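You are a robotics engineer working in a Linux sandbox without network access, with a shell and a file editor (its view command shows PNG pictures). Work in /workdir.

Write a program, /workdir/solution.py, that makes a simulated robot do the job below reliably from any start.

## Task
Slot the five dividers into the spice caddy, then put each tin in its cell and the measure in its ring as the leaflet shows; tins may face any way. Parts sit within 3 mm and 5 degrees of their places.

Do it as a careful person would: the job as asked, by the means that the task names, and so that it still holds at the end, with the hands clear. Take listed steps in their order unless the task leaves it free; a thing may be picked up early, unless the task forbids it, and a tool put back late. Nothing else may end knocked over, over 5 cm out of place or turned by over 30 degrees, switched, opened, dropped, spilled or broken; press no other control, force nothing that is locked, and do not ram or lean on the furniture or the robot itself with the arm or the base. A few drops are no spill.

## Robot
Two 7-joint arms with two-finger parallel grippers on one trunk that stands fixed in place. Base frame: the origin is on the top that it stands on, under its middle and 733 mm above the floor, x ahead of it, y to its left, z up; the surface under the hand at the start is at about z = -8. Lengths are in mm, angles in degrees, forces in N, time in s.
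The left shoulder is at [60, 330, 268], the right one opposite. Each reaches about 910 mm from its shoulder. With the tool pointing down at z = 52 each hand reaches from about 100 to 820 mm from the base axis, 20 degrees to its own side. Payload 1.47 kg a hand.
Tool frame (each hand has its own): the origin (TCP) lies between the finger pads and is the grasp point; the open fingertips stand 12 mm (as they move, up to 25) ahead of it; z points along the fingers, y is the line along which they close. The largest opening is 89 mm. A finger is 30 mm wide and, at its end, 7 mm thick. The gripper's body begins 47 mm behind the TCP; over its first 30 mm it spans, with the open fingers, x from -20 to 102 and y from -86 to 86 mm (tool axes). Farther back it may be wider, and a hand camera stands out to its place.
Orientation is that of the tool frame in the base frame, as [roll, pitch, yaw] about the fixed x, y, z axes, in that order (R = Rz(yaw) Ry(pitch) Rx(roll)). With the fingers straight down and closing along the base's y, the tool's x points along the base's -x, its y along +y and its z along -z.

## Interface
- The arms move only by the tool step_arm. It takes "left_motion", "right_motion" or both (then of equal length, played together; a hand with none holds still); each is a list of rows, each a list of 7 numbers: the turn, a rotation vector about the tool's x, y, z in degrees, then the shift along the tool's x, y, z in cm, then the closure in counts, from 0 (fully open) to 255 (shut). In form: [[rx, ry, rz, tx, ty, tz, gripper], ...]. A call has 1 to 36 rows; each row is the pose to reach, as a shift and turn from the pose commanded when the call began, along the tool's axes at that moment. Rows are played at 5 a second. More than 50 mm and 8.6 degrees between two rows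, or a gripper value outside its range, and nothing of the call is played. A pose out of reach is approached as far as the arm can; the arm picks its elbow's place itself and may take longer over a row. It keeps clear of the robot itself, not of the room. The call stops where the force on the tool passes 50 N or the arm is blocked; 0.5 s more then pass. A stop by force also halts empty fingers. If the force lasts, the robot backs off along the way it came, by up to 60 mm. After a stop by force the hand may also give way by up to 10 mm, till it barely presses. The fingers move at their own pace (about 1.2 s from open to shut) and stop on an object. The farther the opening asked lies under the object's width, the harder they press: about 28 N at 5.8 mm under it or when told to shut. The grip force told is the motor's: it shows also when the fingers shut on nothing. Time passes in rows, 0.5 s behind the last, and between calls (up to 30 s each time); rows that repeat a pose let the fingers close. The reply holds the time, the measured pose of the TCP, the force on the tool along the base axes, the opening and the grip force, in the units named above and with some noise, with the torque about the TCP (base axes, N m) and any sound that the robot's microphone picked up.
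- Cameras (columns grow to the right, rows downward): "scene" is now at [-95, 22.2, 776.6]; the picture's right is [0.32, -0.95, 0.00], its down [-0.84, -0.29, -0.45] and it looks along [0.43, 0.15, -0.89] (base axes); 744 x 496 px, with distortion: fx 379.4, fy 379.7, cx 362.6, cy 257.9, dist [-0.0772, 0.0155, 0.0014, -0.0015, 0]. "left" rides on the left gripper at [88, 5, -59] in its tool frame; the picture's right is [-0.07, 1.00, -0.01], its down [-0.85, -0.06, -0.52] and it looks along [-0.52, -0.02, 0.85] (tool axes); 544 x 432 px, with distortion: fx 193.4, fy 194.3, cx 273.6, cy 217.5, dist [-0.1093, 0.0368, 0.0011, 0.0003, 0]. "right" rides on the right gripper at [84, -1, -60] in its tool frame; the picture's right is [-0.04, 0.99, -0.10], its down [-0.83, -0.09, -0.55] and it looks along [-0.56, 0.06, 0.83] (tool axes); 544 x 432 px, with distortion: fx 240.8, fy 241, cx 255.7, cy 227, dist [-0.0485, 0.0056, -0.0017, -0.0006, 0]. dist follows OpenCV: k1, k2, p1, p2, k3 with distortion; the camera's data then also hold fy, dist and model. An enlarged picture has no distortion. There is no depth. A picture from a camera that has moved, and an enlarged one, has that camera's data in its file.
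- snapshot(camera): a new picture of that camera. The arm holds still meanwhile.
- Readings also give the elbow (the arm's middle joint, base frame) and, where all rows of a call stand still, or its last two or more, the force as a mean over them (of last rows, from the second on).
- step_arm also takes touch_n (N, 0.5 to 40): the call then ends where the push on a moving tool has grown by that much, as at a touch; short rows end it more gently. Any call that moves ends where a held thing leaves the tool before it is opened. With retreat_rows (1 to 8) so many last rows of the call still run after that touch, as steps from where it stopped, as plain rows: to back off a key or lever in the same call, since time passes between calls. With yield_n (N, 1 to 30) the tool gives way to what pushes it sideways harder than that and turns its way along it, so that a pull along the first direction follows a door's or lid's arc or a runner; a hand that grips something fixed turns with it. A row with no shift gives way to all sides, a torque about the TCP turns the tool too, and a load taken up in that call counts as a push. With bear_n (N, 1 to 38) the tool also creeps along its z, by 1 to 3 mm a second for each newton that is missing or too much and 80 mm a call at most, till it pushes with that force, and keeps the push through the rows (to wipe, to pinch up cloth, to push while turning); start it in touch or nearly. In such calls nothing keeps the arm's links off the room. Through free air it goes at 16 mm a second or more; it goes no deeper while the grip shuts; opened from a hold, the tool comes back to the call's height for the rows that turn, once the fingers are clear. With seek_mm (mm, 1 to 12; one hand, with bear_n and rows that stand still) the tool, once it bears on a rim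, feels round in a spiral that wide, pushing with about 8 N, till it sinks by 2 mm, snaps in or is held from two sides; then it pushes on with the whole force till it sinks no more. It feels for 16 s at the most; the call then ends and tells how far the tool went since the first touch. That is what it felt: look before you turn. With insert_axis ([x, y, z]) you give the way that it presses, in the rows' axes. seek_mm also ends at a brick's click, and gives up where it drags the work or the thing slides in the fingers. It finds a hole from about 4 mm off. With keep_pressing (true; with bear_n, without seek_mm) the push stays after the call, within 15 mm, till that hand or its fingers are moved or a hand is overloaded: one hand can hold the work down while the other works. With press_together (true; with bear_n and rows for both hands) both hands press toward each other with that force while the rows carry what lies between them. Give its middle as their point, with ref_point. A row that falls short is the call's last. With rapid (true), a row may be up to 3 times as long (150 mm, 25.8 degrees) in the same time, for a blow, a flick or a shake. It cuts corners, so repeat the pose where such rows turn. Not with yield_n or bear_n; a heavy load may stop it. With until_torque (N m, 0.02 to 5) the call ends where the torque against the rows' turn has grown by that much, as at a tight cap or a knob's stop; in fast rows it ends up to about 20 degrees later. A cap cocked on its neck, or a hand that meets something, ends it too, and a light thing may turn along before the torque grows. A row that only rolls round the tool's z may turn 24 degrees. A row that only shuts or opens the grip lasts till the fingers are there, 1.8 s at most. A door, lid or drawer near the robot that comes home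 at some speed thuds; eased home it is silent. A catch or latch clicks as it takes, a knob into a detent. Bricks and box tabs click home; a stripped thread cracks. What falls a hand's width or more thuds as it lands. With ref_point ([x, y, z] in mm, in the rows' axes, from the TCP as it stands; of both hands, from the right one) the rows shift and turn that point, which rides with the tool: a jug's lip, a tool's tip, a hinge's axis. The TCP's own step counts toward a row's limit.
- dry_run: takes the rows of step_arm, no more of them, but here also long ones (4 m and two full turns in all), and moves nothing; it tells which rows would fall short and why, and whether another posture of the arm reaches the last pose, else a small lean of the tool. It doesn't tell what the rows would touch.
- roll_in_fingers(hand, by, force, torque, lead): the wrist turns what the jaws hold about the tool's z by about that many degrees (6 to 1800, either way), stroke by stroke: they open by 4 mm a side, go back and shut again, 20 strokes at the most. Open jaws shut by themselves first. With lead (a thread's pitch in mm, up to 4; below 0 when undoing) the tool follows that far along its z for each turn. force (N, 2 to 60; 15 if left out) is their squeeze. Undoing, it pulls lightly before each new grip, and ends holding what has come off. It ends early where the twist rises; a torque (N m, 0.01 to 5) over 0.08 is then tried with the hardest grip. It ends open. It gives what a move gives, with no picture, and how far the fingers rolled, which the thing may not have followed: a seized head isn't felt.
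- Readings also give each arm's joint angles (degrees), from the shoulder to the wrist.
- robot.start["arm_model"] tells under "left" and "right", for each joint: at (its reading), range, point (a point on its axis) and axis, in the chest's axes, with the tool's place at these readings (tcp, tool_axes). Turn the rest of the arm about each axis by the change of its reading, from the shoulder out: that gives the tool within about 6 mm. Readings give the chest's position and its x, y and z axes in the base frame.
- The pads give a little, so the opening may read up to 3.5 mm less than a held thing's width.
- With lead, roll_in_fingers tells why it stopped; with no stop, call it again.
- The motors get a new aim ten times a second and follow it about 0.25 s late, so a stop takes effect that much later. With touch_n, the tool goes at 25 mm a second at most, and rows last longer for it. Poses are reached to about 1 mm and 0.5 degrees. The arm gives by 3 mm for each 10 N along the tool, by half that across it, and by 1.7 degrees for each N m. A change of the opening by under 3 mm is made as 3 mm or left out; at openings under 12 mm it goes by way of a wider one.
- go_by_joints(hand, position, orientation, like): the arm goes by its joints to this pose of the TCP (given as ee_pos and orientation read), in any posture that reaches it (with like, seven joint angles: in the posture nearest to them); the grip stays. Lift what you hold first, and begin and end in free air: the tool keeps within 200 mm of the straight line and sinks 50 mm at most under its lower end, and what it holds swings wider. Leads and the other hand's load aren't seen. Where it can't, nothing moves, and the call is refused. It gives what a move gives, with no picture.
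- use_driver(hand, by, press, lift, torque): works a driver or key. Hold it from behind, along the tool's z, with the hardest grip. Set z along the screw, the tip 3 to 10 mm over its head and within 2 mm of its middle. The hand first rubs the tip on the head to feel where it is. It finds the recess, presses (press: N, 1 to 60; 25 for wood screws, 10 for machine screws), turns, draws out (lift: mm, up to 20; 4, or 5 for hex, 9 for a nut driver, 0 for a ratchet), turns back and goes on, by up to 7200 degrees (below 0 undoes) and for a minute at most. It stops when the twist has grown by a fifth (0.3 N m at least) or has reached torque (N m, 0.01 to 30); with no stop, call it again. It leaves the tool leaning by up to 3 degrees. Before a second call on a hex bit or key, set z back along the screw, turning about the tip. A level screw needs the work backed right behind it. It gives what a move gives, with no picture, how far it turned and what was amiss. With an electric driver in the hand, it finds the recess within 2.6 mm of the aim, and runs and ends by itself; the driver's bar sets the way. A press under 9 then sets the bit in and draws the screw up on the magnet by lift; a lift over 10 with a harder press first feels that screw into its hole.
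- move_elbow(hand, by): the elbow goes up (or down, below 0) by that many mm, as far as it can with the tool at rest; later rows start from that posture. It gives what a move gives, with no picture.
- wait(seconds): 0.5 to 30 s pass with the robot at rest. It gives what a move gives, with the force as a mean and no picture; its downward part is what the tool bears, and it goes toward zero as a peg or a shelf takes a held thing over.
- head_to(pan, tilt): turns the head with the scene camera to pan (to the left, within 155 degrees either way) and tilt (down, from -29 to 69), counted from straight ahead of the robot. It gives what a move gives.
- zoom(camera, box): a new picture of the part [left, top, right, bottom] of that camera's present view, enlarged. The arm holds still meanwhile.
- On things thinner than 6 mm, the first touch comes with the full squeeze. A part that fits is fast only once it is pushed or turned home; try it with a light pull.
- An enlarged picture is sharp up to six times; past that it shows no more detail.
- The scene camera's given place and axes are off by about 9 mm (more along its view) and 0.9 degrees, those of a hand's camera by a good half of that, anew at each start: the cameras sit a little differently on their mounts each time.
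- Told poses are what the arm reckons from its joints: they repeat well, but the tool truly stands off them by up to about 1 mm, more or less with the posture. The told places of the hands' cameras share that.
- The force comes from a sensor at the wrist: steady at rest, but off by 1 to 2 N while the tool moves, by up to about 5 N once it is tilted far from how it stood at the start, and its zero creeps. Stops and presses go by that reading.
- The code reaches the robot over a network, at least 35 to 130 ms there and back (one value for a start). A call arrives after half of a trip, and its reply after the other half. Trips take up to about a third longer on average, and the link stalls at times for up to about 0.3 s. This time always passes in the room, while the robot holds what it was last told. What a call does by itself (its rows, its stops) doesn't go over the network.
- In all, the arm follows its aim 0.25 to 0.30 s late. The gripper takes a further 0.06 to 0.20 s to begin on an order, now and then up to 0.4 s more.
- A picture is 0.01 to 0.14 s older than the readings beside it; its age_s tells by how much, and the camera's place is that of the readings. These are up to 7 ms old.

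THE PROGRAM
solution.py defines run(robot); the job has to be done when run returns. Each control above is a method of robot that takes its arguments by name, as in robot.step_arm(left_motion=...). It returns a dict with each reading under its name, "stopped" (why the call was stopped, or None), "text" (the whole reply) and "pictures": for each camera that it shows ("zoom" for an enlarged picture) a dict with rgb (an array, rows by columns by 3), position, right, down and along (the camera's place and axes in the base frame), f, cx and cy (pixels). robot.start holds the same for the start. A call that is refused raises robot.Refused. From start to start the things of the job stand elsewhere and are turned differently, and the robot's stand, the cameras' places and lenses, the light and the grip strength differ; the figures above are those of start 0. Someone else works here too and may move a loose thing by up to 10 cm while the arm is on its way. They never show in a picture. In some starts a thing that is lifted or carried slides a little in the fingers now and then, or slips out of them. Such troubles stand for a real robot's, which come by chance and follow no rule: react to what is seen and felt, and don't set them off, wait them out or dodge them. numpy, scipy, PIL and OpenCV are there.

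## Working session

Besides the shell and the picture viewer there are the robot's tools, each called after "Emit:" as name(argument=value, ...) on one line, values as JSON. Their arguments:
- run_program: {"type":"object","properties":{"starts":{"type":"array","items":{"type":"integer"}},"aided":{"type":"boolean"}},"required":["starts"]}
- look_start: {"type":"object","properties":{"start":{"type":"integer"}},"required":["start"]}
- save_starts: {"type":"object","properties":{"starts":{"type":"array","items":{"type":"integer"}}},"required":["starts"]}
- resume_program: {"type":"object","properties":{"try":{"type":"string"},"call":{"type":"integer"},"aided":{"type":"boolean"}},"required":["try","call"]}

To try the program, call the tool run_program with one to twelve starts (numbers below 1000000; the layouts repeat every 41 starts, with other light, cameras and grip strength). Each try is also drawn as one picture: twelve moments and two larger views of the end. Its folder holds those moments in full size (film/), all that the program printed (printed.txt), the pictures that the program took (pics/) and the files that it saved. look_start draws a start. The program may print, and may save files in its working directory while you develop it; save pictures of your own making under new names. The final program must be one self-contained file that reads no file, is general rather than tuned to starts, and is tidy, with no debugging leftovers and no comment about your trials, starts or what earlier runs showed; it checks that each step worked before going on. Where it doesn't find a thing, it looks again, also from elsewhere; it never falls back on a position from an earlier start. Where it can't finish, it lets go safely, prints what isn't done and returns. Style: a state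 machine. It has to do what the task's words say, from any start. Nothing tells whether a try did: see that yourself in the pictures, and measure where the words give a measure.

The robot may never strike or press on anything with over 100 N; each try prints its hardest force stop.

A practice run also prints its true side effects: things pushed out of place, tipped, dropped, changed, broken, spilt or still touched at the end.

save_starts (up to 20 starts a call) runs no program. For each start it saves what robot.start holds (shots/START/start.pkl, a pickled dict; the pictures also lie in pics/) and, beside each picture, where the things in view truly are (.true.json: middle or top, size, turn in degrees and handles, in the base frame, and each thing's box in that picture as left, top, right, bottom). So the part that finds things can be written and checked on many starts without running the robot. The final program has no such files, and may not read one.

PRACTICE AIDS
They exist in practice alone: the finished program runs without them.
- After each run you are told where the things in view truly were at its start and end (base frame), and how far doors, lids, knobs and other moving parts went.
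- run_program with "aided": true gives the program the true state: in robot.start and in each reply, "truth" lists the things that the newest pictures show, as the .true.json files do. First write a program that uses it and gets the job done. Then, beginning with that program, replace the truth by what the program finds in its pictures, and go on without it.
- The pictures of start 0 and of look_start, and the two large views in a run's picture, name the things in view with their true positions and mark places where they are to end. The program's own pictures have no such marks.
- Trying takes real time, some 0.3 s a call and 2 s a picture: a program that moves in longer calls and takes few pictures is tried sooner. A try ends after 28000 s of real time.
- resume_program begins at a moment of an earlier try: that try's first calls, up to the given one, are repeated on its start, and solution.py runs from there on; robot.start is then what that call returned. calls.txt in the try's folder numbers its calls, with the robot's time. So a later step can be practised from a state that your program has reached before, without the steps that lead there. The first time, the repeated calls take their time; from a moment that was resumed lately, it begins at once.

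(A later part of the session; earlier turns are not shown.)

```bash
cd /workdir && cat src/00*.py src/10_geometry.py src/20_view.py src/25_things.py 2>/dev/null
```

```text
"""Assembles the spice caddy: five dividers, then twelve tins, then the measure.

Lengths are in mm and angles in degrees, in the robot's base frame. A tool pose is
[x, y, z, yaw, tilt, roll]: yaw is the bearing of the hand's camera side, tilt swings
the fingers toward that side, and roll swings them along their closing line.
"""
import copy
import itertools
from collections import namedtuple

import cv2
import numpy as np
from scipy import ndimage
from scipy.optimize import least_squares, linear_sum_assignment
from scipy.spatial import cKDTree
from scipy.spatial.transform import Rotation

UP = np.array([0.0, 0.0, 1.0])


class Trouble(Exception):
    """A step did not work; the state machine decides what to try next."""


# ---------------------------------------------------------------- geometry

def wrap(angle, period=360.0):
    return (angle + period / 2) % period - period / 2


def heading(yaw):
    a = np.radians(yaw)
    return np.stack([np.cos(a), np.sin(a), np.zeros_like(a)], -1)


def bearing(v):
    v = np.asarray(v)
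    return np.degrees(np.arctan2(v[..., 1], v[..., 0]))


def norm(v):
    return np.linalg.norm(v, axis=-1)


def unit(v):
    return v / np.maximum(norm(v), 1e-9)[..., None]


def apart(a, b):
    """Distance as seen from above."""
    return norm(np.asarray(a)[..., :2] - np.asarray(b)[..., :2])


def at_height(point, z):
    moved = np.array(point, float)
    moved[..., 2] = z
    return moved


def turn_by(vector):
    """The rotation matrix for a rotation vector."""
    return cv2.Rodrigues(np.radians(np.asarray(vector, float)))[0]


def make_pose(point, yaw, tilt=0.0, roll=0.0):
    return np.array([*point[:3], yaw, tilt, roll], float)


def shifted(pose, by):
    return pose + np.r_[by, 0.0, 0.0, 0.0]


def axes_of(pose):
    """The tool's axes as columns, for one pose or many."""
    angles = np.asarray(pose)[..., 3:] * [1, -1, 1] + [0, 0, 180]
    return Rotation.from_euler("ZYX", angles, degrees=True).as_matrix()


def pose_from(point, axes):
    """The pose, or the poses, of a tool with these axes."""
    tilt = np.degrees(np.arcsin(np.clip(axes[..., 2, 0], -1, 1)))
    roll = np.degrees(np.arctan2(-axes[..., 2, 1], -axes[..., 2, 2]))
    return np.concatenate([point, np.stack([bearing(axes[..., 0]), tilt, roll], -1)], -1)


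def to_segment(points, a, b):
    """Distance of points from the segment a-b."""
    along = b - a
    t = np.clip((points - a) @ along / max(along @ along, 1e-9), 0, 1)
    return norm(points - a - t[..., None] * along)


def across(axis):
    """Two unit vectors square to the axis and to each other."""
    first = unit(np.cross(axis, [1.0, 0, 0] if abs(axis[0]) < 0.7 else [0, 1.0, 0]))
    return first, np.cross(axis, first)


def spokes(count, axis=UP):
    a = np.linspace(0, 2 * np.pi, count, endpoint=False)[:, None]
    first, second = across(axis)
    return np.cos(a) * first + np.sin(a) * second


class Patch:
    """A rectangular grid of points in a plane, round a middle."""

    def __init__(self, middle, half, step, u=(1.0, 0, 0), v=(0, 1.0, 0)):
        self.middle, self.step = np.array(middle, float), step
        self.u, self.v = np.array(u), np.array(v)
        self.half = np.round(np.broadcast_to(half, 2) / step).astype(int)
        self.points = self.at(*np.meshgrid(*(np.arange(2 * n + 1) for n in self.half)))

    def at(self, column, row):
        a = (np.asarray(column) - self.half[0])[..., None] * self.step
        b = (np.asarray(row) - self.half[1])[..., None] * self.step
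        return self.middle + a * self.u + b * self.v


def peaks(score, radius, least):
    """Local maxima as (score, column, row), the best first."""
    rows, columns = np.nonzero((score >= ndimage.maximum_filter(score, int(2 * radius + 1))) & (score > least))
    return sorted(zip(score[rows, columns], columns, rows), reverse=True)


def slide(image, columns, rows):
    """The image as read at an offset from each pixel."""
    matrix = np.float32([[1, 0, -columns], [0, 1, -rows]])
    return cv2.warpAffine(image, matrix, image.shape[1::-1], flags=cv2.INTER_LINEAR)


def blur(image, sigma):
    return cv2.GaussianBlur(image, (0, 0), sigma)


# ---------------------------------------------------------------- pictures

class View:
    """A picture, with the camera that took it and the part of it that the hand leaves free."""

    def __init__(self, picture, mount=None, tint=1.0):
        self.rgb, self.tint = np.asarray(picture["rgb"], np.float32), tint
        self.told_place = np.array(picture["position"], float)
        told = np.array([picture["right"], picture["down"], picture["along"]], float).T
        self.told_axes = Rotation.from_matrix(told).as_matrix()
        self.focal = np.array([picture["f"], picture.get("fy", picture["f"])], float)
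        self.centre = np.array([picture["cx"], picture["cy"]], float)
        self.distortion = np.array(picture.get("dist", np.zeros(5)), float)
        self.free = np.zeros(self.rgb.shape[:2], np.uint8)
        self.free[4:-4, 4:-4] = 1
        self.remount(np.zeros(6) if mount is None else mount)

    def remount(self, mount):
        """Corrects the told camera by a shift and a turn in its own axes."""
        self.mount = mount
        self.place = self.told_place + self.told_axes @ mount[:3]
        self.axes = self.told_axes @ turn_by(mount[3:])

    def project(self, points):
        local = (np.asarray(points) - self.place) @ self.axes
        depth = np.maximum(local[..., 2], 1e-3)
        x, y = local[..., 0] / depth, local[..., 1] / depth
        shrink = np.minimum(1.0, 3.0 / np.maximum(np.hypot(x, y), 1e-9))
        x, y = x * shrink, y * shrink
        k1, k2, p1, p2, k3 = self.distortion
        r = x * x + y * y
        radial = 1 + r * (k1 + r * (k2 + r * k3))
        bent = [x * radial + 2 * p1 * x * y + p2 * (r + 2 * x * x),
                y * radial + 2 * p2 * x * y + p1 * (r + 2 * y * y)]
        return np.stack(bent, -1) * self.focal + self.centre

    def hide(self, corners):
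        hull = cv2.convexHull(np.round(self.project(corners)).astype(np.int32))
        cv2.fillConvexPoly(self.free, hull, 0)

    def without(self, things):
        """A copy in which whatever these things cover is masked."""
        other = copy.copy(self)
        other.free = self.free.copy()
        for thing in things:
            other.hide((thing.surface()[:, None] + 2 * spokes(4)).reshape(-1, 3))
        return other

    def sample(self, points):
        """The colours at points in space, and which of them are in plain sight."""
        pixels = self.project(points).astype(np.float32)
        shape = pixels.shape[:-1]
        pixels = pixels.reshape(shape[0], -1, 2)
        colours = cv2.remap(self.rgb, pixels, None, cv2.INTER_LINEAR, borderMode=cv2.BORDER_REPLICATE)
        seen = cv2.remap(self.free, pixels, None, cv2.INTER_NEAREST)
        return colours.reshape(*shape, 3), seen.reshape(shape) > 0

    def grain(self, point):
        """What a pixel spans at that point."""
        return max((point - self.place) @ self.axes[:, 2], 1.0) / self.focal[0]


def lightness(rgb):
    return np.log(rgb.mean(-1) + 12)


def warm_lightness(rgb):
    """Lightness that favours wood over grey."""
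    return np.log(np.maximum(rgb @ np.float32([0.7, 0.6, -0.3]), 0) + 20)


def log_colour(rgb):
    return np.log(rgb + 25)


class Edges:
    """The steps that a picture shows next to the points of an outline.

    With a tone function, a step is a fall of that tone along the outward normal;
    without, it is any change of colour.
    """

    def __init__(self, view, points, normals, tangents, shown, reach, tone=None, least=0.08):
        self.view = view
        pixels = view.project(points)
        run = unit(view.project(points + 0.5 * tangents) - pixels)
        outward = (view.project(points + 0.5 * normals) - pixels) * 2
        side = np.stack([-run[:, 1], run[:, 0]], -1)
        stretch = np.sum(side * outward, -1)
        self.side = side * np.where(stretch < 0, -1, 1)[:, None]
        self.grain = np.maximum((points - view.place) @ view.axes[:, 2], 1.0) / view.focal[0]
        window = np.clip(reach * np.maximum(np.abs(stretch), 0.5 / self.grain), 2.0, 60.0)
        offsets = np.arange(-np.ceil(window.max()) - 3, np.ceil(window.max()) + 3.1, 0.5)
        grid = (pixels[:, None, None] + offsets[:, None, None] * self.side[:, None, None]
                + np.arange(-2, 3)[:, None] * run[:, None, None]).astype(np.float32)
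        grid = grid.reshape(len(points), -1, 2)
        colours = cv2.remap(view.rgb, grid, None, cv2.INTER_LINEAR).reshape(len(points), -1, 5, 3).mean(2)
        free = cv2.remap(view.free, grid, None, cv2.INTER_NEAREST).reshape(len(points), -1, 5).min(2)
        if tone:
            step = -ndimage.gaussian_filter1d(tone(colours), 1.6, axis=1, order=1) * 6
        else:
            step = norm(ndimage.gaussian_filter1d(log_colour(colours), 1.6, axis=1, order=1)) * 4
        step *= ndimage.minimum_filter1d(free, 9, axis=1)
        weight = np.clip(1 - 0.5 * (offsets / window[:, None]) ** 2, 0, 1) * (np.abs(offsets) <= window[:, None])
        rows = np.arange(len(points))[:, None]
        merit = step * weight * (step > least) * (step >= ndimage.maximum_filter1d(step, 3, axis=1))
        best = np.clip(np.argmax(merit, 1), 4, len(offsets) - 5)[:, None]
        near = best + np.arange(-4, 5)
        mass = norm(ndimage.gaussian_filter1d(colours, 1.0, axis=1, order=1))[rows, near] ** 2 + 1e-9
        self.pixels = pixels + (np.sum(mass * offsets[near], 1) / mass.sum(1))[:, None] * self.side
        self.in_sight = shown & (free[:, len(offsets) // 2 - 4:len(offsets) // 2 + 5].min(1) > 0)
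        self.found = self.in_sight & (merit.max(1) > 0)

    def misses(self, points):
        """How far the outline's points lie from their steps, in mm."""
        return (np.sum((self.view.project(points) - self.pixels) * self.side, -1) * self.grain)[self.found]


# ---------------------------------------------------------------- things

def box_surface(low, high, step):
    ticks = [np.linspace(a, b, int(np.ceil((b - a) / step)) + 1) for a, b in zip(low, high)]
    grid = np.stack(np.meshgrid(*ticks), -1).reshape(-1, 3)
    return grid[np.any((grid == low) | (grid == high), 1)]


def straight_edge(a, b, normal, shown, count):
    a, b = np.array(a, float), np.array(b, float)
    return (np.linspace(a, b, count), np.tile(normal, (count, 1)), np.tile(unit(b - a), (count, 1)),
            np.full(count, shown))


class Thing:
    """A rigid thing. Its shape is given in its own axes at nominal size."""
    tone = None

    def __init__(self, place, axes, scale):
        self.place, self.axes, self.scale = np.array(place, float), axes, scale

    @property
    def yaw(self):
        return bearing(self.axes[:, 0])

    def world(self, points):
        return self.place + np.asarray(points) @ self.axes.T * self.scale

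    def local(self, points):
        return (np.asarray(points) - self.place) @ self.axes / self.scale

    def put(self, place, axes):
        other = copy.copy(self)
        other.place, other.axes = place, axes
        return other

    def nudged(self, change):
        """A copy that is shifted along, and turned about, its own axes, and grown by a percentage."""
        other = self.put(self.place + self.axes @ change[:3], self.axes @ turn_by(change[3:6]))
        other.scale = self.scale * (1 + change[6] / 100)
        return other

    def edges_in(self, view, reach):
        points, normals, tangents, shown = map(np.concatenate, zip(*self.outline(self.local(view.place))))
        return points, Edges(view, self.world(points), normals @ self.axes.T, tangents @ self.axes.T,
                             shown, reach, type(self).tone)

    def fitted(self, views, spread, reaches):
        """The thing moved so that its outline fits the pictures, and the share of it that does.

        spread tells how far each figure of nudged() may stray. Six more entries let the
        camera's mount vary too; the views then keep the corrected mount.
        """
        spread = np.r_[spread, np.zeros(13 - len(spread))]
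        free, mounts = spread > 0, [view.mount for view in views]

        def varied(values):
            change = np.zeros(13)
            change[free] = values
            if free[7:].any():
                for view, mount in zip(views, mounts):
                    view.remount(mount + change[7:])
            return self.nudged(change)

        def misses(values):
            thing = varied(values)
            return np.concatenate([edges.misses(thing.world(points)) for points, edges in matches])

        def cost(values):
            miss = misses(values) / max(0.25, reach / 6)
            return np.r_[np.sign(miss) * np.sqrt(np.log1p(miss * miss)), values / spread[free]]

        best = np.zeros(free.sum())
        for reach in reaches:
            matches = [varied(best).edges_in(view, reach) for view in views]
            if sum(edges.found.sum() for _, edges in matches) < 8:
                return self, 0.0
            best = least_squares(cost, best, max_nfev=15).x
        grain = np.concatenate([edges.grain[edges.found] for _, edges in matches])
        good = np.sum(np.abs(misses(best)) < np.maximum(reaches[-1] / 2, 0.9 * grain))
        return varied(best), good / max(sum(edges.in_sight.sum() for _, edges in matches), 20)


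class Caddy(Thing):
    """Its origin is the middle of its rim; the ring is at the +x end, on the -y side."""
    tone = warm_lightness
    HALF_X, HALF_Y, HEIGHT, DEPTH = 130.0, 100.0, 38.0, 28.0
    RING, RING_RADIUS = np.array([149.0, -60.0, -15.5]), 20.0
    CELLS = np.array([(x, y, 0.0) for y in (60, 0, -60) for x in (-90, -30, 30, 90)])

    def outline(self, eye):
        x, y = self.HALF_X, self.HALF_Y
        for s in (1, -1):
            yield straight_edge((s * x, 6 - y, 0), (s * x, y - 6, 0), (s, 0, 0), s * eye[0] < x, 32)
            yield straight_edge((6 - x, s * y, 0), (x - 6, s * y, 0), (0, s, 0), s * eye[1] < y, 40)

    def count_by_side(self, points):
        """How many of these points of its outline lie on its ends, and how many on its long sides."""
        ends = np.sum(np.abs(points[:, 0]) == self.HALF_X)
        return ends, len(points) - ends

    def sides_in_sight(self, view):
        points, normals, _, shown = map(np.concatenate, zip(*self.outline(self.local(view.place))))
        free = view.sample(self.world([points + 2 * normals, points - 2 * normals]))[1].all(0)
        return self.count_by_side(points[shown & free])

    def sides_borne_out(self, view):
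        points, edges = self.edges_in(view, 1.5)
        return self.count_by_side(points[edges.found][np.abs(edges.misses(self.world(points))) < 1])

    def corners(self, margin=0.0):
        return self.world(box_corners(np.array([(-130, -100, -self.HEIGHT), (130, 100, 0)]), margin))

    def covers(self, point, margin=0.0):
        return bool(np.all(np.abs(self.local(point)[:2]) < np.array([self.HALF_X, self.HALF_Y]) + margin))

    def surface(self):
        x, y = self.HALF_X, self.HALF_Y
        rims = [box_surface((k - x, k - y, -20), (x - k, y - k, 20), 5) for k in (0, 10)]
        return self.world(np.concatenate([rim[rim[:, 2] == 0] for rim in rims]
                                         + [self.RING + self.RING_RADIUS * spokes(24)]))


class Leaflet(Thing):
    """A sheet that leans back on a stand. The origin is the middle of its foot; x is its right."""
    tone = lightness
    HALF, LENGTH = 210.0, 297.0
    SLOPE, FACING = np.array([0, 0.5, 0.866]), np.array([0, -0.866, 0.5])

    def sheet(self, middle, half, step):
        """A patch on the sheet, upright as it is read."""
        return Patch(self.world([middle[0], 0, 0] + middle[1] * self.SLOPE), half, step,
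                     self.axes[:, 0] * self.scale, -self.axes @ self.SLOPE * self.scale)

    def faces(self, view):
        return unit(self.local(view.place) - 100 * self.SLOPE) @ self.FACING > 0.25

    def outline(self, eye):
        shown = eye @ self.FACING > 0
        yield straight_edge((5 - self.HALF, 0, 0), (self.HALF - 5, 0, 0), -self.SLOPE, shown, 30)
        for s in (1, -1):
            foot = np.array([s * self.HALF, 0, 0])
            yield straight_edge(foot + 5 * self.SLOPE, foot + 290 * self.SLOPE, (s, 0, 0), shown, 30)

    def surface(self):
        return self.sheet((0, self.LENGTH / 2), (self.HALF, self.LENGTH / 2), 10).points.reshape(-1, 3)


class Part(Thing):
    """A thing that goes into the caddy. Its origin is the middle of its top.

    SPINS are the turns about its z that leave it as it was. To come and go, the fingers
    open by SLACK on each side of it.
    """
    name, HEIGHT, WIDTH, SPINS, SLACK = "", 0.0, 0.0, (), 4.0
    colour = None

    @property
    def middle(self):
        return self.world(-UP * self.HEIGHT / 2)

    @property
    def lean(self):
        return np.degrees(np.arccos(np.clip(self.axes[2, 2], -1, 1)))

    @property
    def opening(self):
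        return self.WIDTH * self.scale + 2 * self.SLACK

    def overlaps(self, other):
        return np.min(norm(self.core()[:, None] - other.core())) < 0.4 * (self.WIDTH + other.WIDTH)

    def held(self, tilt, depth, offset=0.0):
        """The part in the frame of a tool that grips it at that tilt, so deep and so far along its x."""
        axes = axes_of(make_pose(np.zeros(3), 0, tilt)).T
        pads = (tip_lead(self.WIDTH * self.scale) - 6) * UP
        return self.put(pads - axes @ [offset, 0, 6 - depth + min(abs(tilt), 30) / 10], axes)

    def tool_poses(self, hold, spins):
        """Where a tool stands that has this hold on the part, for each of the spins."""
        axes = self.axes @ Rotation.from_rotvec(np.outer(spins, UP), degrees=True).as_matrix() @ hold.axes.T
        return pose_from(self.place - axes @ hold.place, axes)

    def spun_like(self, other):
        """The part with the spin that brings its x nearest to the other's."""
        turns = [self.axes @ turn_by(spin * UP) for spin in self.SPINS]
        return self.put(self.place, max(turns, key=lambda axes: axes[:, 0] @ other.axes[:, 0]))


class Divider(Part):
    """Its length lies along x."""
    tone = warm_lightness
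    HEIGHT, WIDTH, SPINS, SLACK = 28.0, 6.0, (0, 180), 3.2
    HALF, BEVEL, GRIP_OFFSETS = 0.0, 0.0, ()

    def core(self):
        return self.world(np.linspace(-self.HALF, self.HALF, 50)[:, None] * [1, 0, 0] - UP * self.HEIGHT / 2)

    def holds(self, arm):
        """The ways to hold it, with their costs. Each leaves one end in sight of the hand's camera."""
        for tilt, depth, offset in itertools.product((0, 12, -12, 24, -24, 36), (17, 7), self.GRIP_OFFSETS):
            hold = self.held(tilt, depth, offset * self.scale)
            if arm.would_see(hold.world([self.HALF + 4, 0, 0])):
                yield max(tilt / 8, -tilt / 6) + (17 - depth) / 3 + abs(offset) / 20, hold

    def located(self, views):
        return self.fitted(views, [8, 4, 2, 0, 0.7, 3], (6, 4, 3))

    def located_in_hand(self, view):
        """Fits it as it hangs under the camera, by the colour steps that the edges of its near end make."""
        xs, eye = np.arange(self.HALF - 30, self.HALF + 20, 0.25), self.local(view.place)
        colours, _ = view.sample(self.world(np.stack(np.meshgrid(xs, np.linspace(-1, 1, 9), 0), -1)[:, :, 0]))
        steps = 10 * norm(ndimage.gaussian_filter1d(log_colour(colours.mean(0)), 3, axis=0, order=1))
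        steps = np.sqrt(np.minimum(steps, 1.5))
        score = -3 * np.interp(xs - self.BEVEL - 2.5, xs, np.maximum.accumulate(steps))
        spots = xs - self.BEVEL
        for back, depth, weight in ((self.BEVEL, 0, 0.3), (0, self.BEVEL, 1), (0, self.HEIGHT - 1, 1)):
            spots = np.maximum(spots, eye[0] + (xs - back - eye[0]) * eye[2] / (eye[2] + depth))
            score += weight * np.interp(spots, xs, steps)
        return self.put(self.world([xs[np.argmax(score)] - self.HALF, 0, 0]), self.axes), score.max()

    def outline(self, eye):
        x, y, z = self.HALF, self.WIDTH / 2, self.HEIGHT
        for s, t in itertools.product((1, -1), repeat=2):
            level = z * (t - 1) / 2
            top, face, end = t * (eye[2] - level) > 0, s * eye[1] > y, t * eye[0] > x
            yield straight_edge((5 - x, s * y, level), (x - 5, s * y, level), (0, s, t), top != face, 30)
            yield straight_edge((t * x, s * y, -6), (t * x, s * y, 6 - z), (t, s, 0),
                                face != end and abs(eye[1]) > 0.3 * abs(eye[2]), 4)
            yield straight_edge((s * x, -0.5, level), (s * x, 0.5, level), (s, 0, t), top != (s * eye[0] > x), 4)

    def surface(self):
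        corner = np.array([self.HALF, self.WIDTH / 2, 0])
        return self.world(box_surface(-corner - self.HEIGHT * UP, corner, 6))


class LongDivider(Divider):
    name, HALF, BEVEL, GRIP_OFFSETS = "long divider", 124.5, 2.0, (30, 40, 50, 80)


class ShortDivider(Divider):
    name, HALF, GRIP_OFFSETS = "short divider", 94.5, (0, 8, 54, 62, -54)


class Cylinder(Part):
    SPINS, GRIP_DEPTH = np.arange(0, 360, 7.5), 17.0

    def core(self):
        return self.middle[None]

    def holds(self, arm):
        """The ways to hold it, with their costs."""
        for tilt in (0, 12, -12, 24, -24, 36, -36, 46, -46, 56, 66):
            yield abs(tilt) / 8, self.held(tilt, self.GRIP_DEPTH)

    def located(self, views):
        """Fits it where it is thought to be. It keeps its height and stands upright unless it clearly doesn't."""
        spread, reaches = [5, 5, 2, 8, 8], (6, 3, 1.6)
        fits = [self.fitted(views, spread, reaches)]
        if self.lean < 45:
            upright, share = self.put(self.place, np.eye(3)).fitted(views, [5, 5, 0.3], reaches)
            if share < 0.8:
                fits += [upright.fitted(views, spread[:3], reaches)]
                fits += [upright.nudged(np.r_[0, 0, 0, tip, 0]).fitted(views, spread, reaches) for tip in 13 * spokes(6)]
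            fits = [(upright, share)] + [fit for fit in fits if not 0 < fit[0].lean < 4 and fit[1] > share + 0.06]
        return max(fits, key=lambda fit: fit[1])

    def located_in_hand(self, view):
        """Fits it as it hangs under the camera; if it has slid in the fingers, from several guesses."""
        spread, reaches = [1.5, 1, 2, 0, 0.7], (3, 1.6)
        fits = [self.fitted([view], spread, reaches)]
        if fits[0][1] < 0.8:
            for x, z, pitch in itertools.product((0, 5, -5), (0, -5, -10), (0, 8, -8)):
                part, share = self.nudged(np.array([x, 0, z, 0, pitch, 0, 0])).fitted([view], [3, 1, 3, 0, 4], reaches)
                fits.append((part, share - 0.1))
        return max(fits, key=lambda fit: fit[1])

    @staticmethod
    def circle(eye, radius, z, shown, sense=1):
        """shown(facing) picks the points by how squarely the wall below them faces the eye."""
        normals = spokes(36)
        points = radius * normals + z * UP
        facing = np.sum(unit(eye - points) * normals, 1)
        return points, sense * normals, np.cross(UP, normals), shown(facing)

    @staticmethod
    def flanks(eye, radius, top, bottom):
        off = norm(eye[:2])
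        for s in (1, -1):
            normal = heading(bearing(eye) + s * np.degrees(np.arccos(min(radius / off, 1))))
            yield straight_edge(radius * normal + top * UP, radius * normal + bottom * UP, normal,
                                off > radius + 0.2 * abs(eye[2]), 6)

    def surface(self):
        rings = [self.WIDTH / 2 * spokes(32) - depth * UP for depth in np.linspace(0, self.HEIGHT, 9)]
        return self.world(np.concatenate(rings + [self.WIDTH / 4 * spokes(8)]))


class Tin(Cylinder):
    name, HEIGHT, WIDTH, WALL_DEPTH, LABEL = "tin", 56.0, 44.5, 35.0, (24.3, 47.3)

    @staticmethod
    def wall_tone(colours):
        return colours.min(-1) / 200

    def outline(self, eye):
        yield self.circle(eye, self.WIDTH / 2, -1, lambda facing: facing * np.sign(eye[2]) < 0.02)
        yield self.circle(eye, self.WIDTH / 2, -13.6, lambda facing: facing > norm(eye) / 800)
        for depth in self.LABEL:
            yield self.circle(eye, self.WIDTH / 2 - 0.45, -depth, lambda facing: facing > 0.12)
        yield from self.flanks(eye, self.WIDTH / 2 - 0.45, -27, -44)

    def lid(self):
        grid = Patch(np.zeros(3), 18, 0.5).points
        return self.world(grid[norm(grid) < 18])

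    def lid_colour(self, view):
        """The lid's colour in a picture, or None if it isn't in sight.

        Its lightness is judged by its lettering, which is white on dark lids and dark on light ones.
        """
        colours, seen = view.sample(self.lid())
        if seen.mean() < 0.8 or unit(self.local(view.place))[2] < 0.3:
            return None
        colours = colours[seen] / view.tint
        low, middle, high = np.percentile(colours.mean(1), [3, 50, 97])
        white = np.percentile(colours.max(1), 97) * (1 + 0.25 * (high - middle) / (high - low + 1))
        return np.median(colours, 0) * 240 / white


class Measure(Cylinder):
    name, HEIGHT, WIDTH, WALL_DEPTH, BORE = "measure", 40.0, 28.0, 20.0, 22.0
    GRIP_DEPTH = 14.0

    @staticmethod
    def wall_tone(colours):
        return 1.5 * (colours[..., 1] - colours[..., 2]) / (colours[..., 1] + 10)

    def outline(self, eye):
        yield self.circle(eye, self.WIDTH / 2, 0, lambda facing: (facing > 0) | (eye[2] > 0))
        yield self.circle(eye, self.BORE / 2, 0, lambda facing: np.full(36, unit(eye)[2] > 0.4), -1)
        yield self.circle(eye, self.WIDTH / 2, 1.5 - self.HEIGHT, lambda facing: facing > 0.3)
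        yield from self.flanks(eye, self.WIDTH / 2, -8, 5 - self.HEIGHT)


class Seat:
    """A place in the caddy that a step of the leaflet fills. foot is the spot on which the part stands."""

    def __init__(self, step, name, kind, foot, yaw=0.0, colour=None):
        self.step, self.name, self.kind, self.colour = step, name, kind, colour
        self.foot, self.yaw = at_height([*foot[:2], 0], -Caddy.DEPTH), yaw
        self.filled = False

    def part(self, caddy):
        top = caddy.world(self.foot + self.kind.HEIGHT * UP)
        return self.kind(top, caddy.axes @ turn_by(self.yaw * UP), caddy.scale)


class Spot:
    """A place outside the caddy where a part has stood, so that another can stand there for a while."""

    def __init__(self, part):
        self.kind, self.former = type(part), part.put(part.place, np.eye(3))

    def part(self, caddy):
        return self.former


def list_seats(colours):
    return ([Seat(1, f"long divider {i + 1}", LongDivider, (0, y)) for i, y in enumerate((30, -30))]
            + [Seat(2, f"short divider {i + 1}", ShortDivider, (x, 0), 90) for i, x in enumerate((-60, 0, 60))]
            + [Seat(3 + i // 4, f"tin {i % 4 + 1} of row {i // 4 + 1}", Tin, cell, colour=colour)
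               for i, (cell, colour) in enumerate(zip(Caddy.CELLS, colours))]
            + [Seat(6, "measure", Measure, Caddy.RING)])
```

```bash
cd /workdir && cat src/30_arm.py
```

```text
# ---------------------------------------------------------------- arms

WIDEST = 88.8
TWIST_LIMIT, SWING_LIMIT = 128.0, 115.0
TOUCH, PUSH = 3.0, 8.0
SLIDE = 9.0


def tip_lead(opening):
    """How far the fingertips stand ahead of the TCP."""
    return np.sqrt(55.0 ** 2 - (opening / 2 - 9.5) ** 2) - 30.0


def hand_boxes(opening):
    """The hand as boxes (low corner, high corner) in the tool frame; the camera comes last."""
    tip, inner = tip_lead(opening), opening / 2
    finger = [((-15, inner, tip - 38), (15, inner + 7, tip)),
              ((-13, inner, tip - 40), (13, inner + 13, tip - 8)),
              ((-14, inner, tip - 52), (14, inner + 24, tip - 39)),
              ((-12, min(inner + 4, 28), -85), (12, 48 + 0.86 * inner, tip - 52))]
    mirrored = [((a[0], -b[1], a[2]), (b[0], -a[1], b[2])) for a, b in finger]
    body = [((-24, -50, -70), (24, 50, -44)), ((-50, -52, -150), (34, 52, -66)),
            ((-45, -45, -260), (45, 45, -150)), ((30, -22, -115), (106, 22, -50))]
    return np.array(finger + mirrored + body, float)


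def loaded_boxes(opening, load):
    if load is None:
        return hand_boxes(opening)
    points = load.surface()
    pieces = np.array_split(points[np.argsort(points[:, 0])], 3)
    return np.r_[hand_boxes(opening), [(piece.min(0), piece.max(0)) for piece in pieces]]


def box_corners(box, margin=0.0):
    return np.array(list(itertools.product(*zip(box[0] - margin, box[1] + margin))))


def clearance(poses, boxes, points):
    """For each pose, the least distance between the points and boxes that ride with the tool."""
    middle, half = boxes.mean(1), (boxes[:, 1] - boxes[:, 0]) / 2
    low, high = boxes[:, 0].min(0) - 40, boxes[:, 1].max(0) + 40
    least = np.full(len(poses), 40.0)
    for i, (pose, axes) in enumerate(zip(poses, axes_of(poses))):
        local = (points - pose[:3]) @ axes
        local = local[np.all((local > low) & (local < high), 1)]
        if len(local):
            out = np.abs(local[:, None] - middle) - half
            least[i] = min(40.0, np.min(norm(np.maximum(out, 0)) + np.minimum(out.max(-1), 0)))
    return least


def lowest(poses, boxes):
    corners = np.concatenate([box_corners(box) for box in boxes])
    return np.asarray(poses)[..., 2] + (axes_of(poses)[..., 2, :] @ corners.T).min(-1)


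def subdivide(start, path, shift, turn):
    """The poses along a path, no farther apart than the given shift and turn."""
    poses = []
    for goal in path:
        change = goal - start
        count = int(max(1, np.ceil(norm(change[:3]) / shift), np.ceil(np.abs(change[3:]).sum() / turn)))
        poses += [start + change * k / count for k in range(1, count + 1)]
        start = goal
    return np.array(poses)


class Kinematics:
    """Postures of one arm with its elbow up."""

    def __init__(self, start, side):
        model = start["arm_model"][side]
        chest, turn = np.array(start["chest position"]), np.array(start["chest axes"])
        self.at = np.array(model["at"])
        self.points = np.array(model["point"]) @ turn + chest
        self.axes = unit(np.array(model["axis"]) @ turn)
        self.tcp = np.array(model["tcp"]) @ turn + chest
        self.tool = Rotation.from_matrix((np.array(model["tool_axes"]) @ turn).T).as_matrix()
        self.limits = np.array(model["range"]).T + [[6], [-6]]
        self.limits[0, [1, 3]] = -48, 32
        self.shoulder = self.points[0]

    def forward(self, joints):
        """Joint places, joint axes, TCPs and tool axes for many sets of joint angles."""
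        turn, shift = np.tile(np.eye(3), (len(joints), 1, 1)), np.zeros((len(joints), 3))
        places, axes = [], []
        for point, axis, angles in zip(self.points, self.axes, np.radians(joints - self.at).T):
            places.append(turn @ point + shift)
            axes.append(turn @ axis)
            turn = turn @ Rotation.from_rotvec(angles[:, None] * axis).as_matrix()
            shift = places[-1] - turn @ point
        return np.stack(places, 1), np.stack(axes, 1), turn @ self.tcp + shift, turn @ self.tool

    def poses(self, joints):
        return pose_from(*self.forward(joints)[2:])

    def solve(self, poses):
        """Joint angles for many poses, and which of the poses they reach."""
        poses = np.asarray(poses)
        goal, sense = axes_of(poses), np.sign(self.axes[0, 2])
        outward = bearing(poses[:, :3] - self.shoulder)
        twist = wrap(poses[:, 3] - outward)
        joints = np.zeros((len(poses), 7)) + [0, 15, 0, 110, 0, 55, 0]
        joints[:, 0], joints[:, 6] = sense * outward, -sense * twist
        freedom = np.array([1, 1, 0.05, 1, 1, 1, 1])
        for _ in range(30):
            places, axes, tcp, tool = self.forward(joints)
            miss = np.c_[poses[:, :3] - tcp, 200 * Rotation.from_matrix(goal @ tool.transpose(0, 2, 1)).as_rotvec()]
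            if np.abs(miss).max() < 0.05:
                break
            rates = np.concatenate([np.cross(axes, tcp[:, None] - places), 200 * axes], 2) * freedom[:, None]
            damping = (10 + 40 * norm(miss))[:, None, None] * np.eye(7)
            step = np.linalg.solve(rates @ rates.transpose(0, 2, 1) + damping, rates @ miss[..., None])
            step = np.degrees(step[..., 0]) * freedom
            joints = np.clip(joints + step / np.maximum(1, np.abs(step).max(1) / 15)[:, None], *self.limits)
        return joints, (norm(miss) < 1.0) & (np.abs(joints[:, 6]) < 165)

    def balls(self, joints):
        """Middles and radii of balls that enclose the arm from its elbow to its wrist."""
        places, axes, _, _ = self.forward(joints)
        elbow, wrist = places[:, 3], places[:, 5]
        back = axes[:, 4] * np.sign(np.sum(axes[:, 4] * (elbow - wrist), 1))[:, None]
        middles = [elbow, places[:, 6]] + [wrist + back * k for k in (0, 60, 120, 180, 240, 300)]
        return np.stack(middles, 1), np.array([90.0, 50, 70, 70, 60, 55, 55, 60])


class Arm:
    """One arm with its gripper and camera. It keeps track of the pose last commanded."""
    zero = np.zeros((2, 3))

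    def __init__(self, robot, side):
        self.robot, self.side = robot, side
        self.kinematics = Kinematics(robot.start, side)
        self.read(robot.start)
        self.aim = self.pose.copy()
        self.closure = 0.0
        self.mount, self.tint, self.drift = np.zeros(6), np.ones(3), np.zeros(3)
        self.refused = np.zeros((0, 6))
        self.lens = View(robot.start["pictures"][side])
        self.lens_place = (self.lens.place - self.pose[:3]) @ axes_of(self.pose)
        self.lens_axes = axes_of(self.pose).T @ self.lens.axes
        self.load = None

    def read(self, reply):
        def reading(name):
            return np.array(reply[f"{self.side}_{name}"], float)

        axes = Rotation.from_euler("xyz", reading("orientation"), degrees=True).as_matrix()
        self.pose = self.unwound(pose_from(reading("ee_pos"), axes))
        self.force, self.moment = reading("wrist_force") - self.zero[0], reading("moment") - self.zero[1]
        self.opening, self.joints = float(reading("grip_width")), reading("joint angles")
        self.stopped = reply.get("stopped")

    def outward(self, point):
        return bearing(np.asarray(point)[..., :3] - self.kinematics.shoulder)

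    def twist(self, pose):
        return wrap(np.asarray(pose)[..., 3] - self.outward(pose))

    def unwound(self, pose):
        """The same pose, with its yaw counted so that the wrist never turns through its stop."""
        pose = np.array(pose, float)
        pose[..., 3] = self.outward(pose) + self.twist(pose)
        return pose

    def rows(self, poses):
        start = axes_of(self.aim)
        turns = Rotation.from_matrix(start.T @ axes_of(poses)).as_rotvec(degrees=True)
        return np.c_[turns, (poses[:, :3] - self.aim[:3]) @ start / 10, np.full(len(poses), self.closure)].tolist()

    def follow(self, path, pace=40.0, **options):
        """Moves along the path at pace mm a row. Returns whether it came to its end unstopped."""
        poses = subdivide(self.aim, self.unwound(path), pace, 7.5)
        poses = np.r_[poses, poses[-1:]]
        for part in np.array_split(poses, (len(poses) + 21) // 22):
            self.read(self.robot.step_arm(**{f"{self.side}_motion": self.rows(part)}, **options))
            if self.stopped:
                log("  stopped", self.side, self.stopped[:150], self.pose, self.force)  #dbg
                line = subdivide(self.aim, np.r_[[self.aim], part], 0.1, 0.1)
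                self.aim = line[np.argmin(norm(line - self.pose))]
                break
            self.aim = part[-1]
        if norm(self.pose - self.aim) > 8:
            log("  FELL SHORT", self.side, self.aim, self.pose, self.joints)  #dbg
            self.aim = self.pose.copy()
            return False
        return not self.stopped

    def move(self, *path, pace=40.0):
        if not self.follow(path, pace):
            raise Trouble(f"the {self.side} arm did not get where it was sent")

    def feel_down(self, height, doubt):
        """Lowers the TCP gently to about that height. Returns where it touched, or None."""
        for z, pace in ((height + doubt, 3.0), (height - doubt, 1.5)):
            if z < self.aim[2] and not self.follow([at_height(self.aim, z)], pace, touch_n=TOUCH):
                return self.pose[2]
        return None

    def tare(self):
        """Takes the present force and moment as those of a hand that touches nothing."""
        self.zero = Arm.zero
        self.rest()
        self.zero = self.force, self.moment
        self.force, self.moment = Arm.zero

    def caught(self):
        """Whether something holds the load up."""
        return bool(self.stopped) or self.force[2] > 1.5 or norm(self.moment[:2]) > 0.22

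    def jiggle(self, goal, radius):
        """Goes to a pose close by, in two level loops."""
        start = self.aim
        loops = [shifted(start + share * (self.unwound(goal) - start), radius * heading(720 * share))
                 for share in np.arange(0, 1, 1 / 12)]
        self.follow(loops + [goal], 1.5 + radius / 3, touch_n=PUSH)

    def give_way(self):
        """Yields to what pushes the load sideways or twists it."""
        if norm(self.force[:2]) > 1.5 or abs(self.moment[2]) > 0.15:
            self.move(self.aim + np.r_[0.4 * np.clip(self.force[:2], -4, 4), 0, np.clip(2 * self.moment[2], -1, 1), 0, 0])

    def work_down(self, height, doubt=2.0):
        """Lowers the load till it stands firm. Returns whether the TCP is then at about that height.

        Where it catches higher up than the doubt allows, it is jiggled.
        """
        radius = 0.0
        for _ in range(24):
            log("   work", radius, not self.stopped, self.pose[2] - height, (self.force @ axes_of(self.pose)).round(1), self.moment @ axes_of(self.pose))  #dbg
            above, step = self.pose[2] - height, 3 if radius else 8
            if (self.stopped or self.force[2] > PUSH) and above < (SLIDE if radius else doubt):
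                return True
            radius = radius + 1.8 if self.caught() and above > doubt else 0.0
            if above < -SLIDE or radius > 6:
                break
            self.give_way()
            if radius:
                self.jiggle(shifted(self.aim, (-1 if self.force[2] > 1.5 else -2.5) * UP), radius)
            else:
                self.follow([shifted(self.aim, -step * UP)], 1.5, touch_n=PUSH)
        return False

    def ease_down(self, height):
        """Lowers the load in short steps till it stands. Returns whether the TCP is then at about that height."""
        while not self.caught() and self.aim[2] > height - SLIDE:
            self.follow([shifted(self.aim, -1.5 * UP)])
            log("   ease", self.pose[2] - height, (self.force @ axes_of(self.pose)).round(1))  #dbg
        return self.caught() and self.pose[2] < height + SLIDE

    def swing(self, pose, joints):
        """Goes to the pose by the joints. Returns False, and notes the pose, if the robot finds no way."""
        angles = Rotation.from_matrix(axes_of(pose)).as_euler("xyz", degrees=True)
        try:
            self.read(self.robot.go_by_joints(hand=self.side, position=pose[:3].tolist(),
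                                              orientation=angles.tolist(), like=joints.tolist()))
        except self.robot.Refused:
            self.refused = np.r_[self.refused, [self.unwound(pose)]]
            return False
        self.aim = self.unwound(pose)
        if self.stopped or norm(self.pose - self.aim) > 5:
            log("  swing stopped", self.stopped, self.pose, self.aim)  #dbg
            self.aim = self.pose.copy()
            raise Trouble(f"the {self.side} arm was stopped on its way")
        if np.abs(self.joints - joints).max() > 10: log("  POSTURE", self.joints, joints)  #dbg
        return True

    def barred(self, poses):
        """Which of the poses lie close to one that the robot has refused."""
        return np.any(norm(self.unwound(poses)[:, None] - self.refused) < 20, 1)

    def boxes(self):
        return loaded_boxes(self.opening, self.load)

    def carried(self):
        """The load, which is kept in the tool's frame, as it hangs in the room."""
        axes = axes_of(self.pose)
        return self.load.put(self.pose[:3] + axes @ self.load.place, axes @ self.load.axes)

    def note_load(self, part):
        axes = axes_of(self.pose)
        self.load = part.put((part.place - self.pose[:3]) @ axes, axes.T @ part.axes)

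    def has(self, part):
        """Whether the shut fingers stand as far apart as the part is wide."""
        width = part.WIDTH * part.scale
        return max(width - 4.5, 1.0) < self.opening < width + 2

    def grip(self, opening):
        closure = float(np.clip((WIDEST - opening) / WIDEST * 255, 0, 255))
        if closure != self.closure:
            self.closure = closure
            self.read(self.robot.step_arm(**{f"{self.side}_motion": self.rows(np.array([self.aim] * 2))}))

    def let_go(self):
        """Opens the fingers round the load, once they no longer press it down."""
        if self.force[2] > TOUCH:
            self.move(shifted(self.aim, 0.25 * min(self.force[2], 12) * UP))
        self.grip(self.load.opening)
        self.load = None

    def rest(self):
        self.read(self.robot.wait(seconds=0.5))

    def camera_at(self, pose):
        """The view, without a new picture, that the hand's camera has at a pose."""
        view = copy.copy(self.lens)
        view.told_place = pose[:3] + axes_of(pose) @ self.lens_place
        view.told_axes = axes_of(pose) @ self.lens_axes
        view.remount(self.mount)
        return view

    def previews(self, poses):
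        """Such views for many poses, with the fingers and their load masked."""
        free = self.without_hand(self.camera_at(self.pose)).without([self.carried()] if self.load else []).free
        for pose in poses:
            view = self.camera_at(pose)
            view.free = free
            yield view

    def would_see(self, point):
        """Whether a point in the tool's frame lies inside the camera's picture."""
        pixel = self.camera_at(self.pose).project(self.pose[:3] + axes_of(self.pose) @ point)
        return np.all((pixel > 4) & (pixel < np.array(self.lens.rgb.shape[1::-1]) - 4))

    def camera_pose(self, place, yaw, tilt):
        """The pose that puts the hand's camera at a place."""
        pose = make_pose(place, yaw, tilt)
        return shifted(pose, -axes_of(pose) @ self.lens_place)

    def look(self, points=None):
        """A picture, enlarged round the points where they fill only a part of it."""
        picture = None
        if points is not None:
            size = np.array(self.lens.rgb.shape[1::-1], float)
            pixels = np.clip(self.camera_at(self.pose).project(np.reshape(points, (-1, 3))), 0, size)
            low, high = pixels.min(0), pixels.max(0)
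            share = max(np.max((high - low) / size), 1 / 6)
            if share < 0.85:
                low = np.clip((low + high - share * size) / 2, 0, size * (1 - share))
                box = np.floor(np.r_[low, low + share * size]).tolist()
                picture = self.robot.zoom(camera=self.side, box=box)["pictures"]["zoom"]
        if picture is None:
            picture = self.robot.snapshot(camera=self.side)["pictures"][self.side]
        return self.without_hand(View(picture, self.mount, self.tint))

    def without_hand(self, view):
        view, margin = view.without([]), 2.0 if self.mount.any() else 6.0
        for box in hand_boxes(self.opening)[:-2]:
            view.hide(self.pose[:3] + np.maximum(box_corners(box, margin), [-99, -99, -85]) @ axes_of(self.pose).T)
        return view
```

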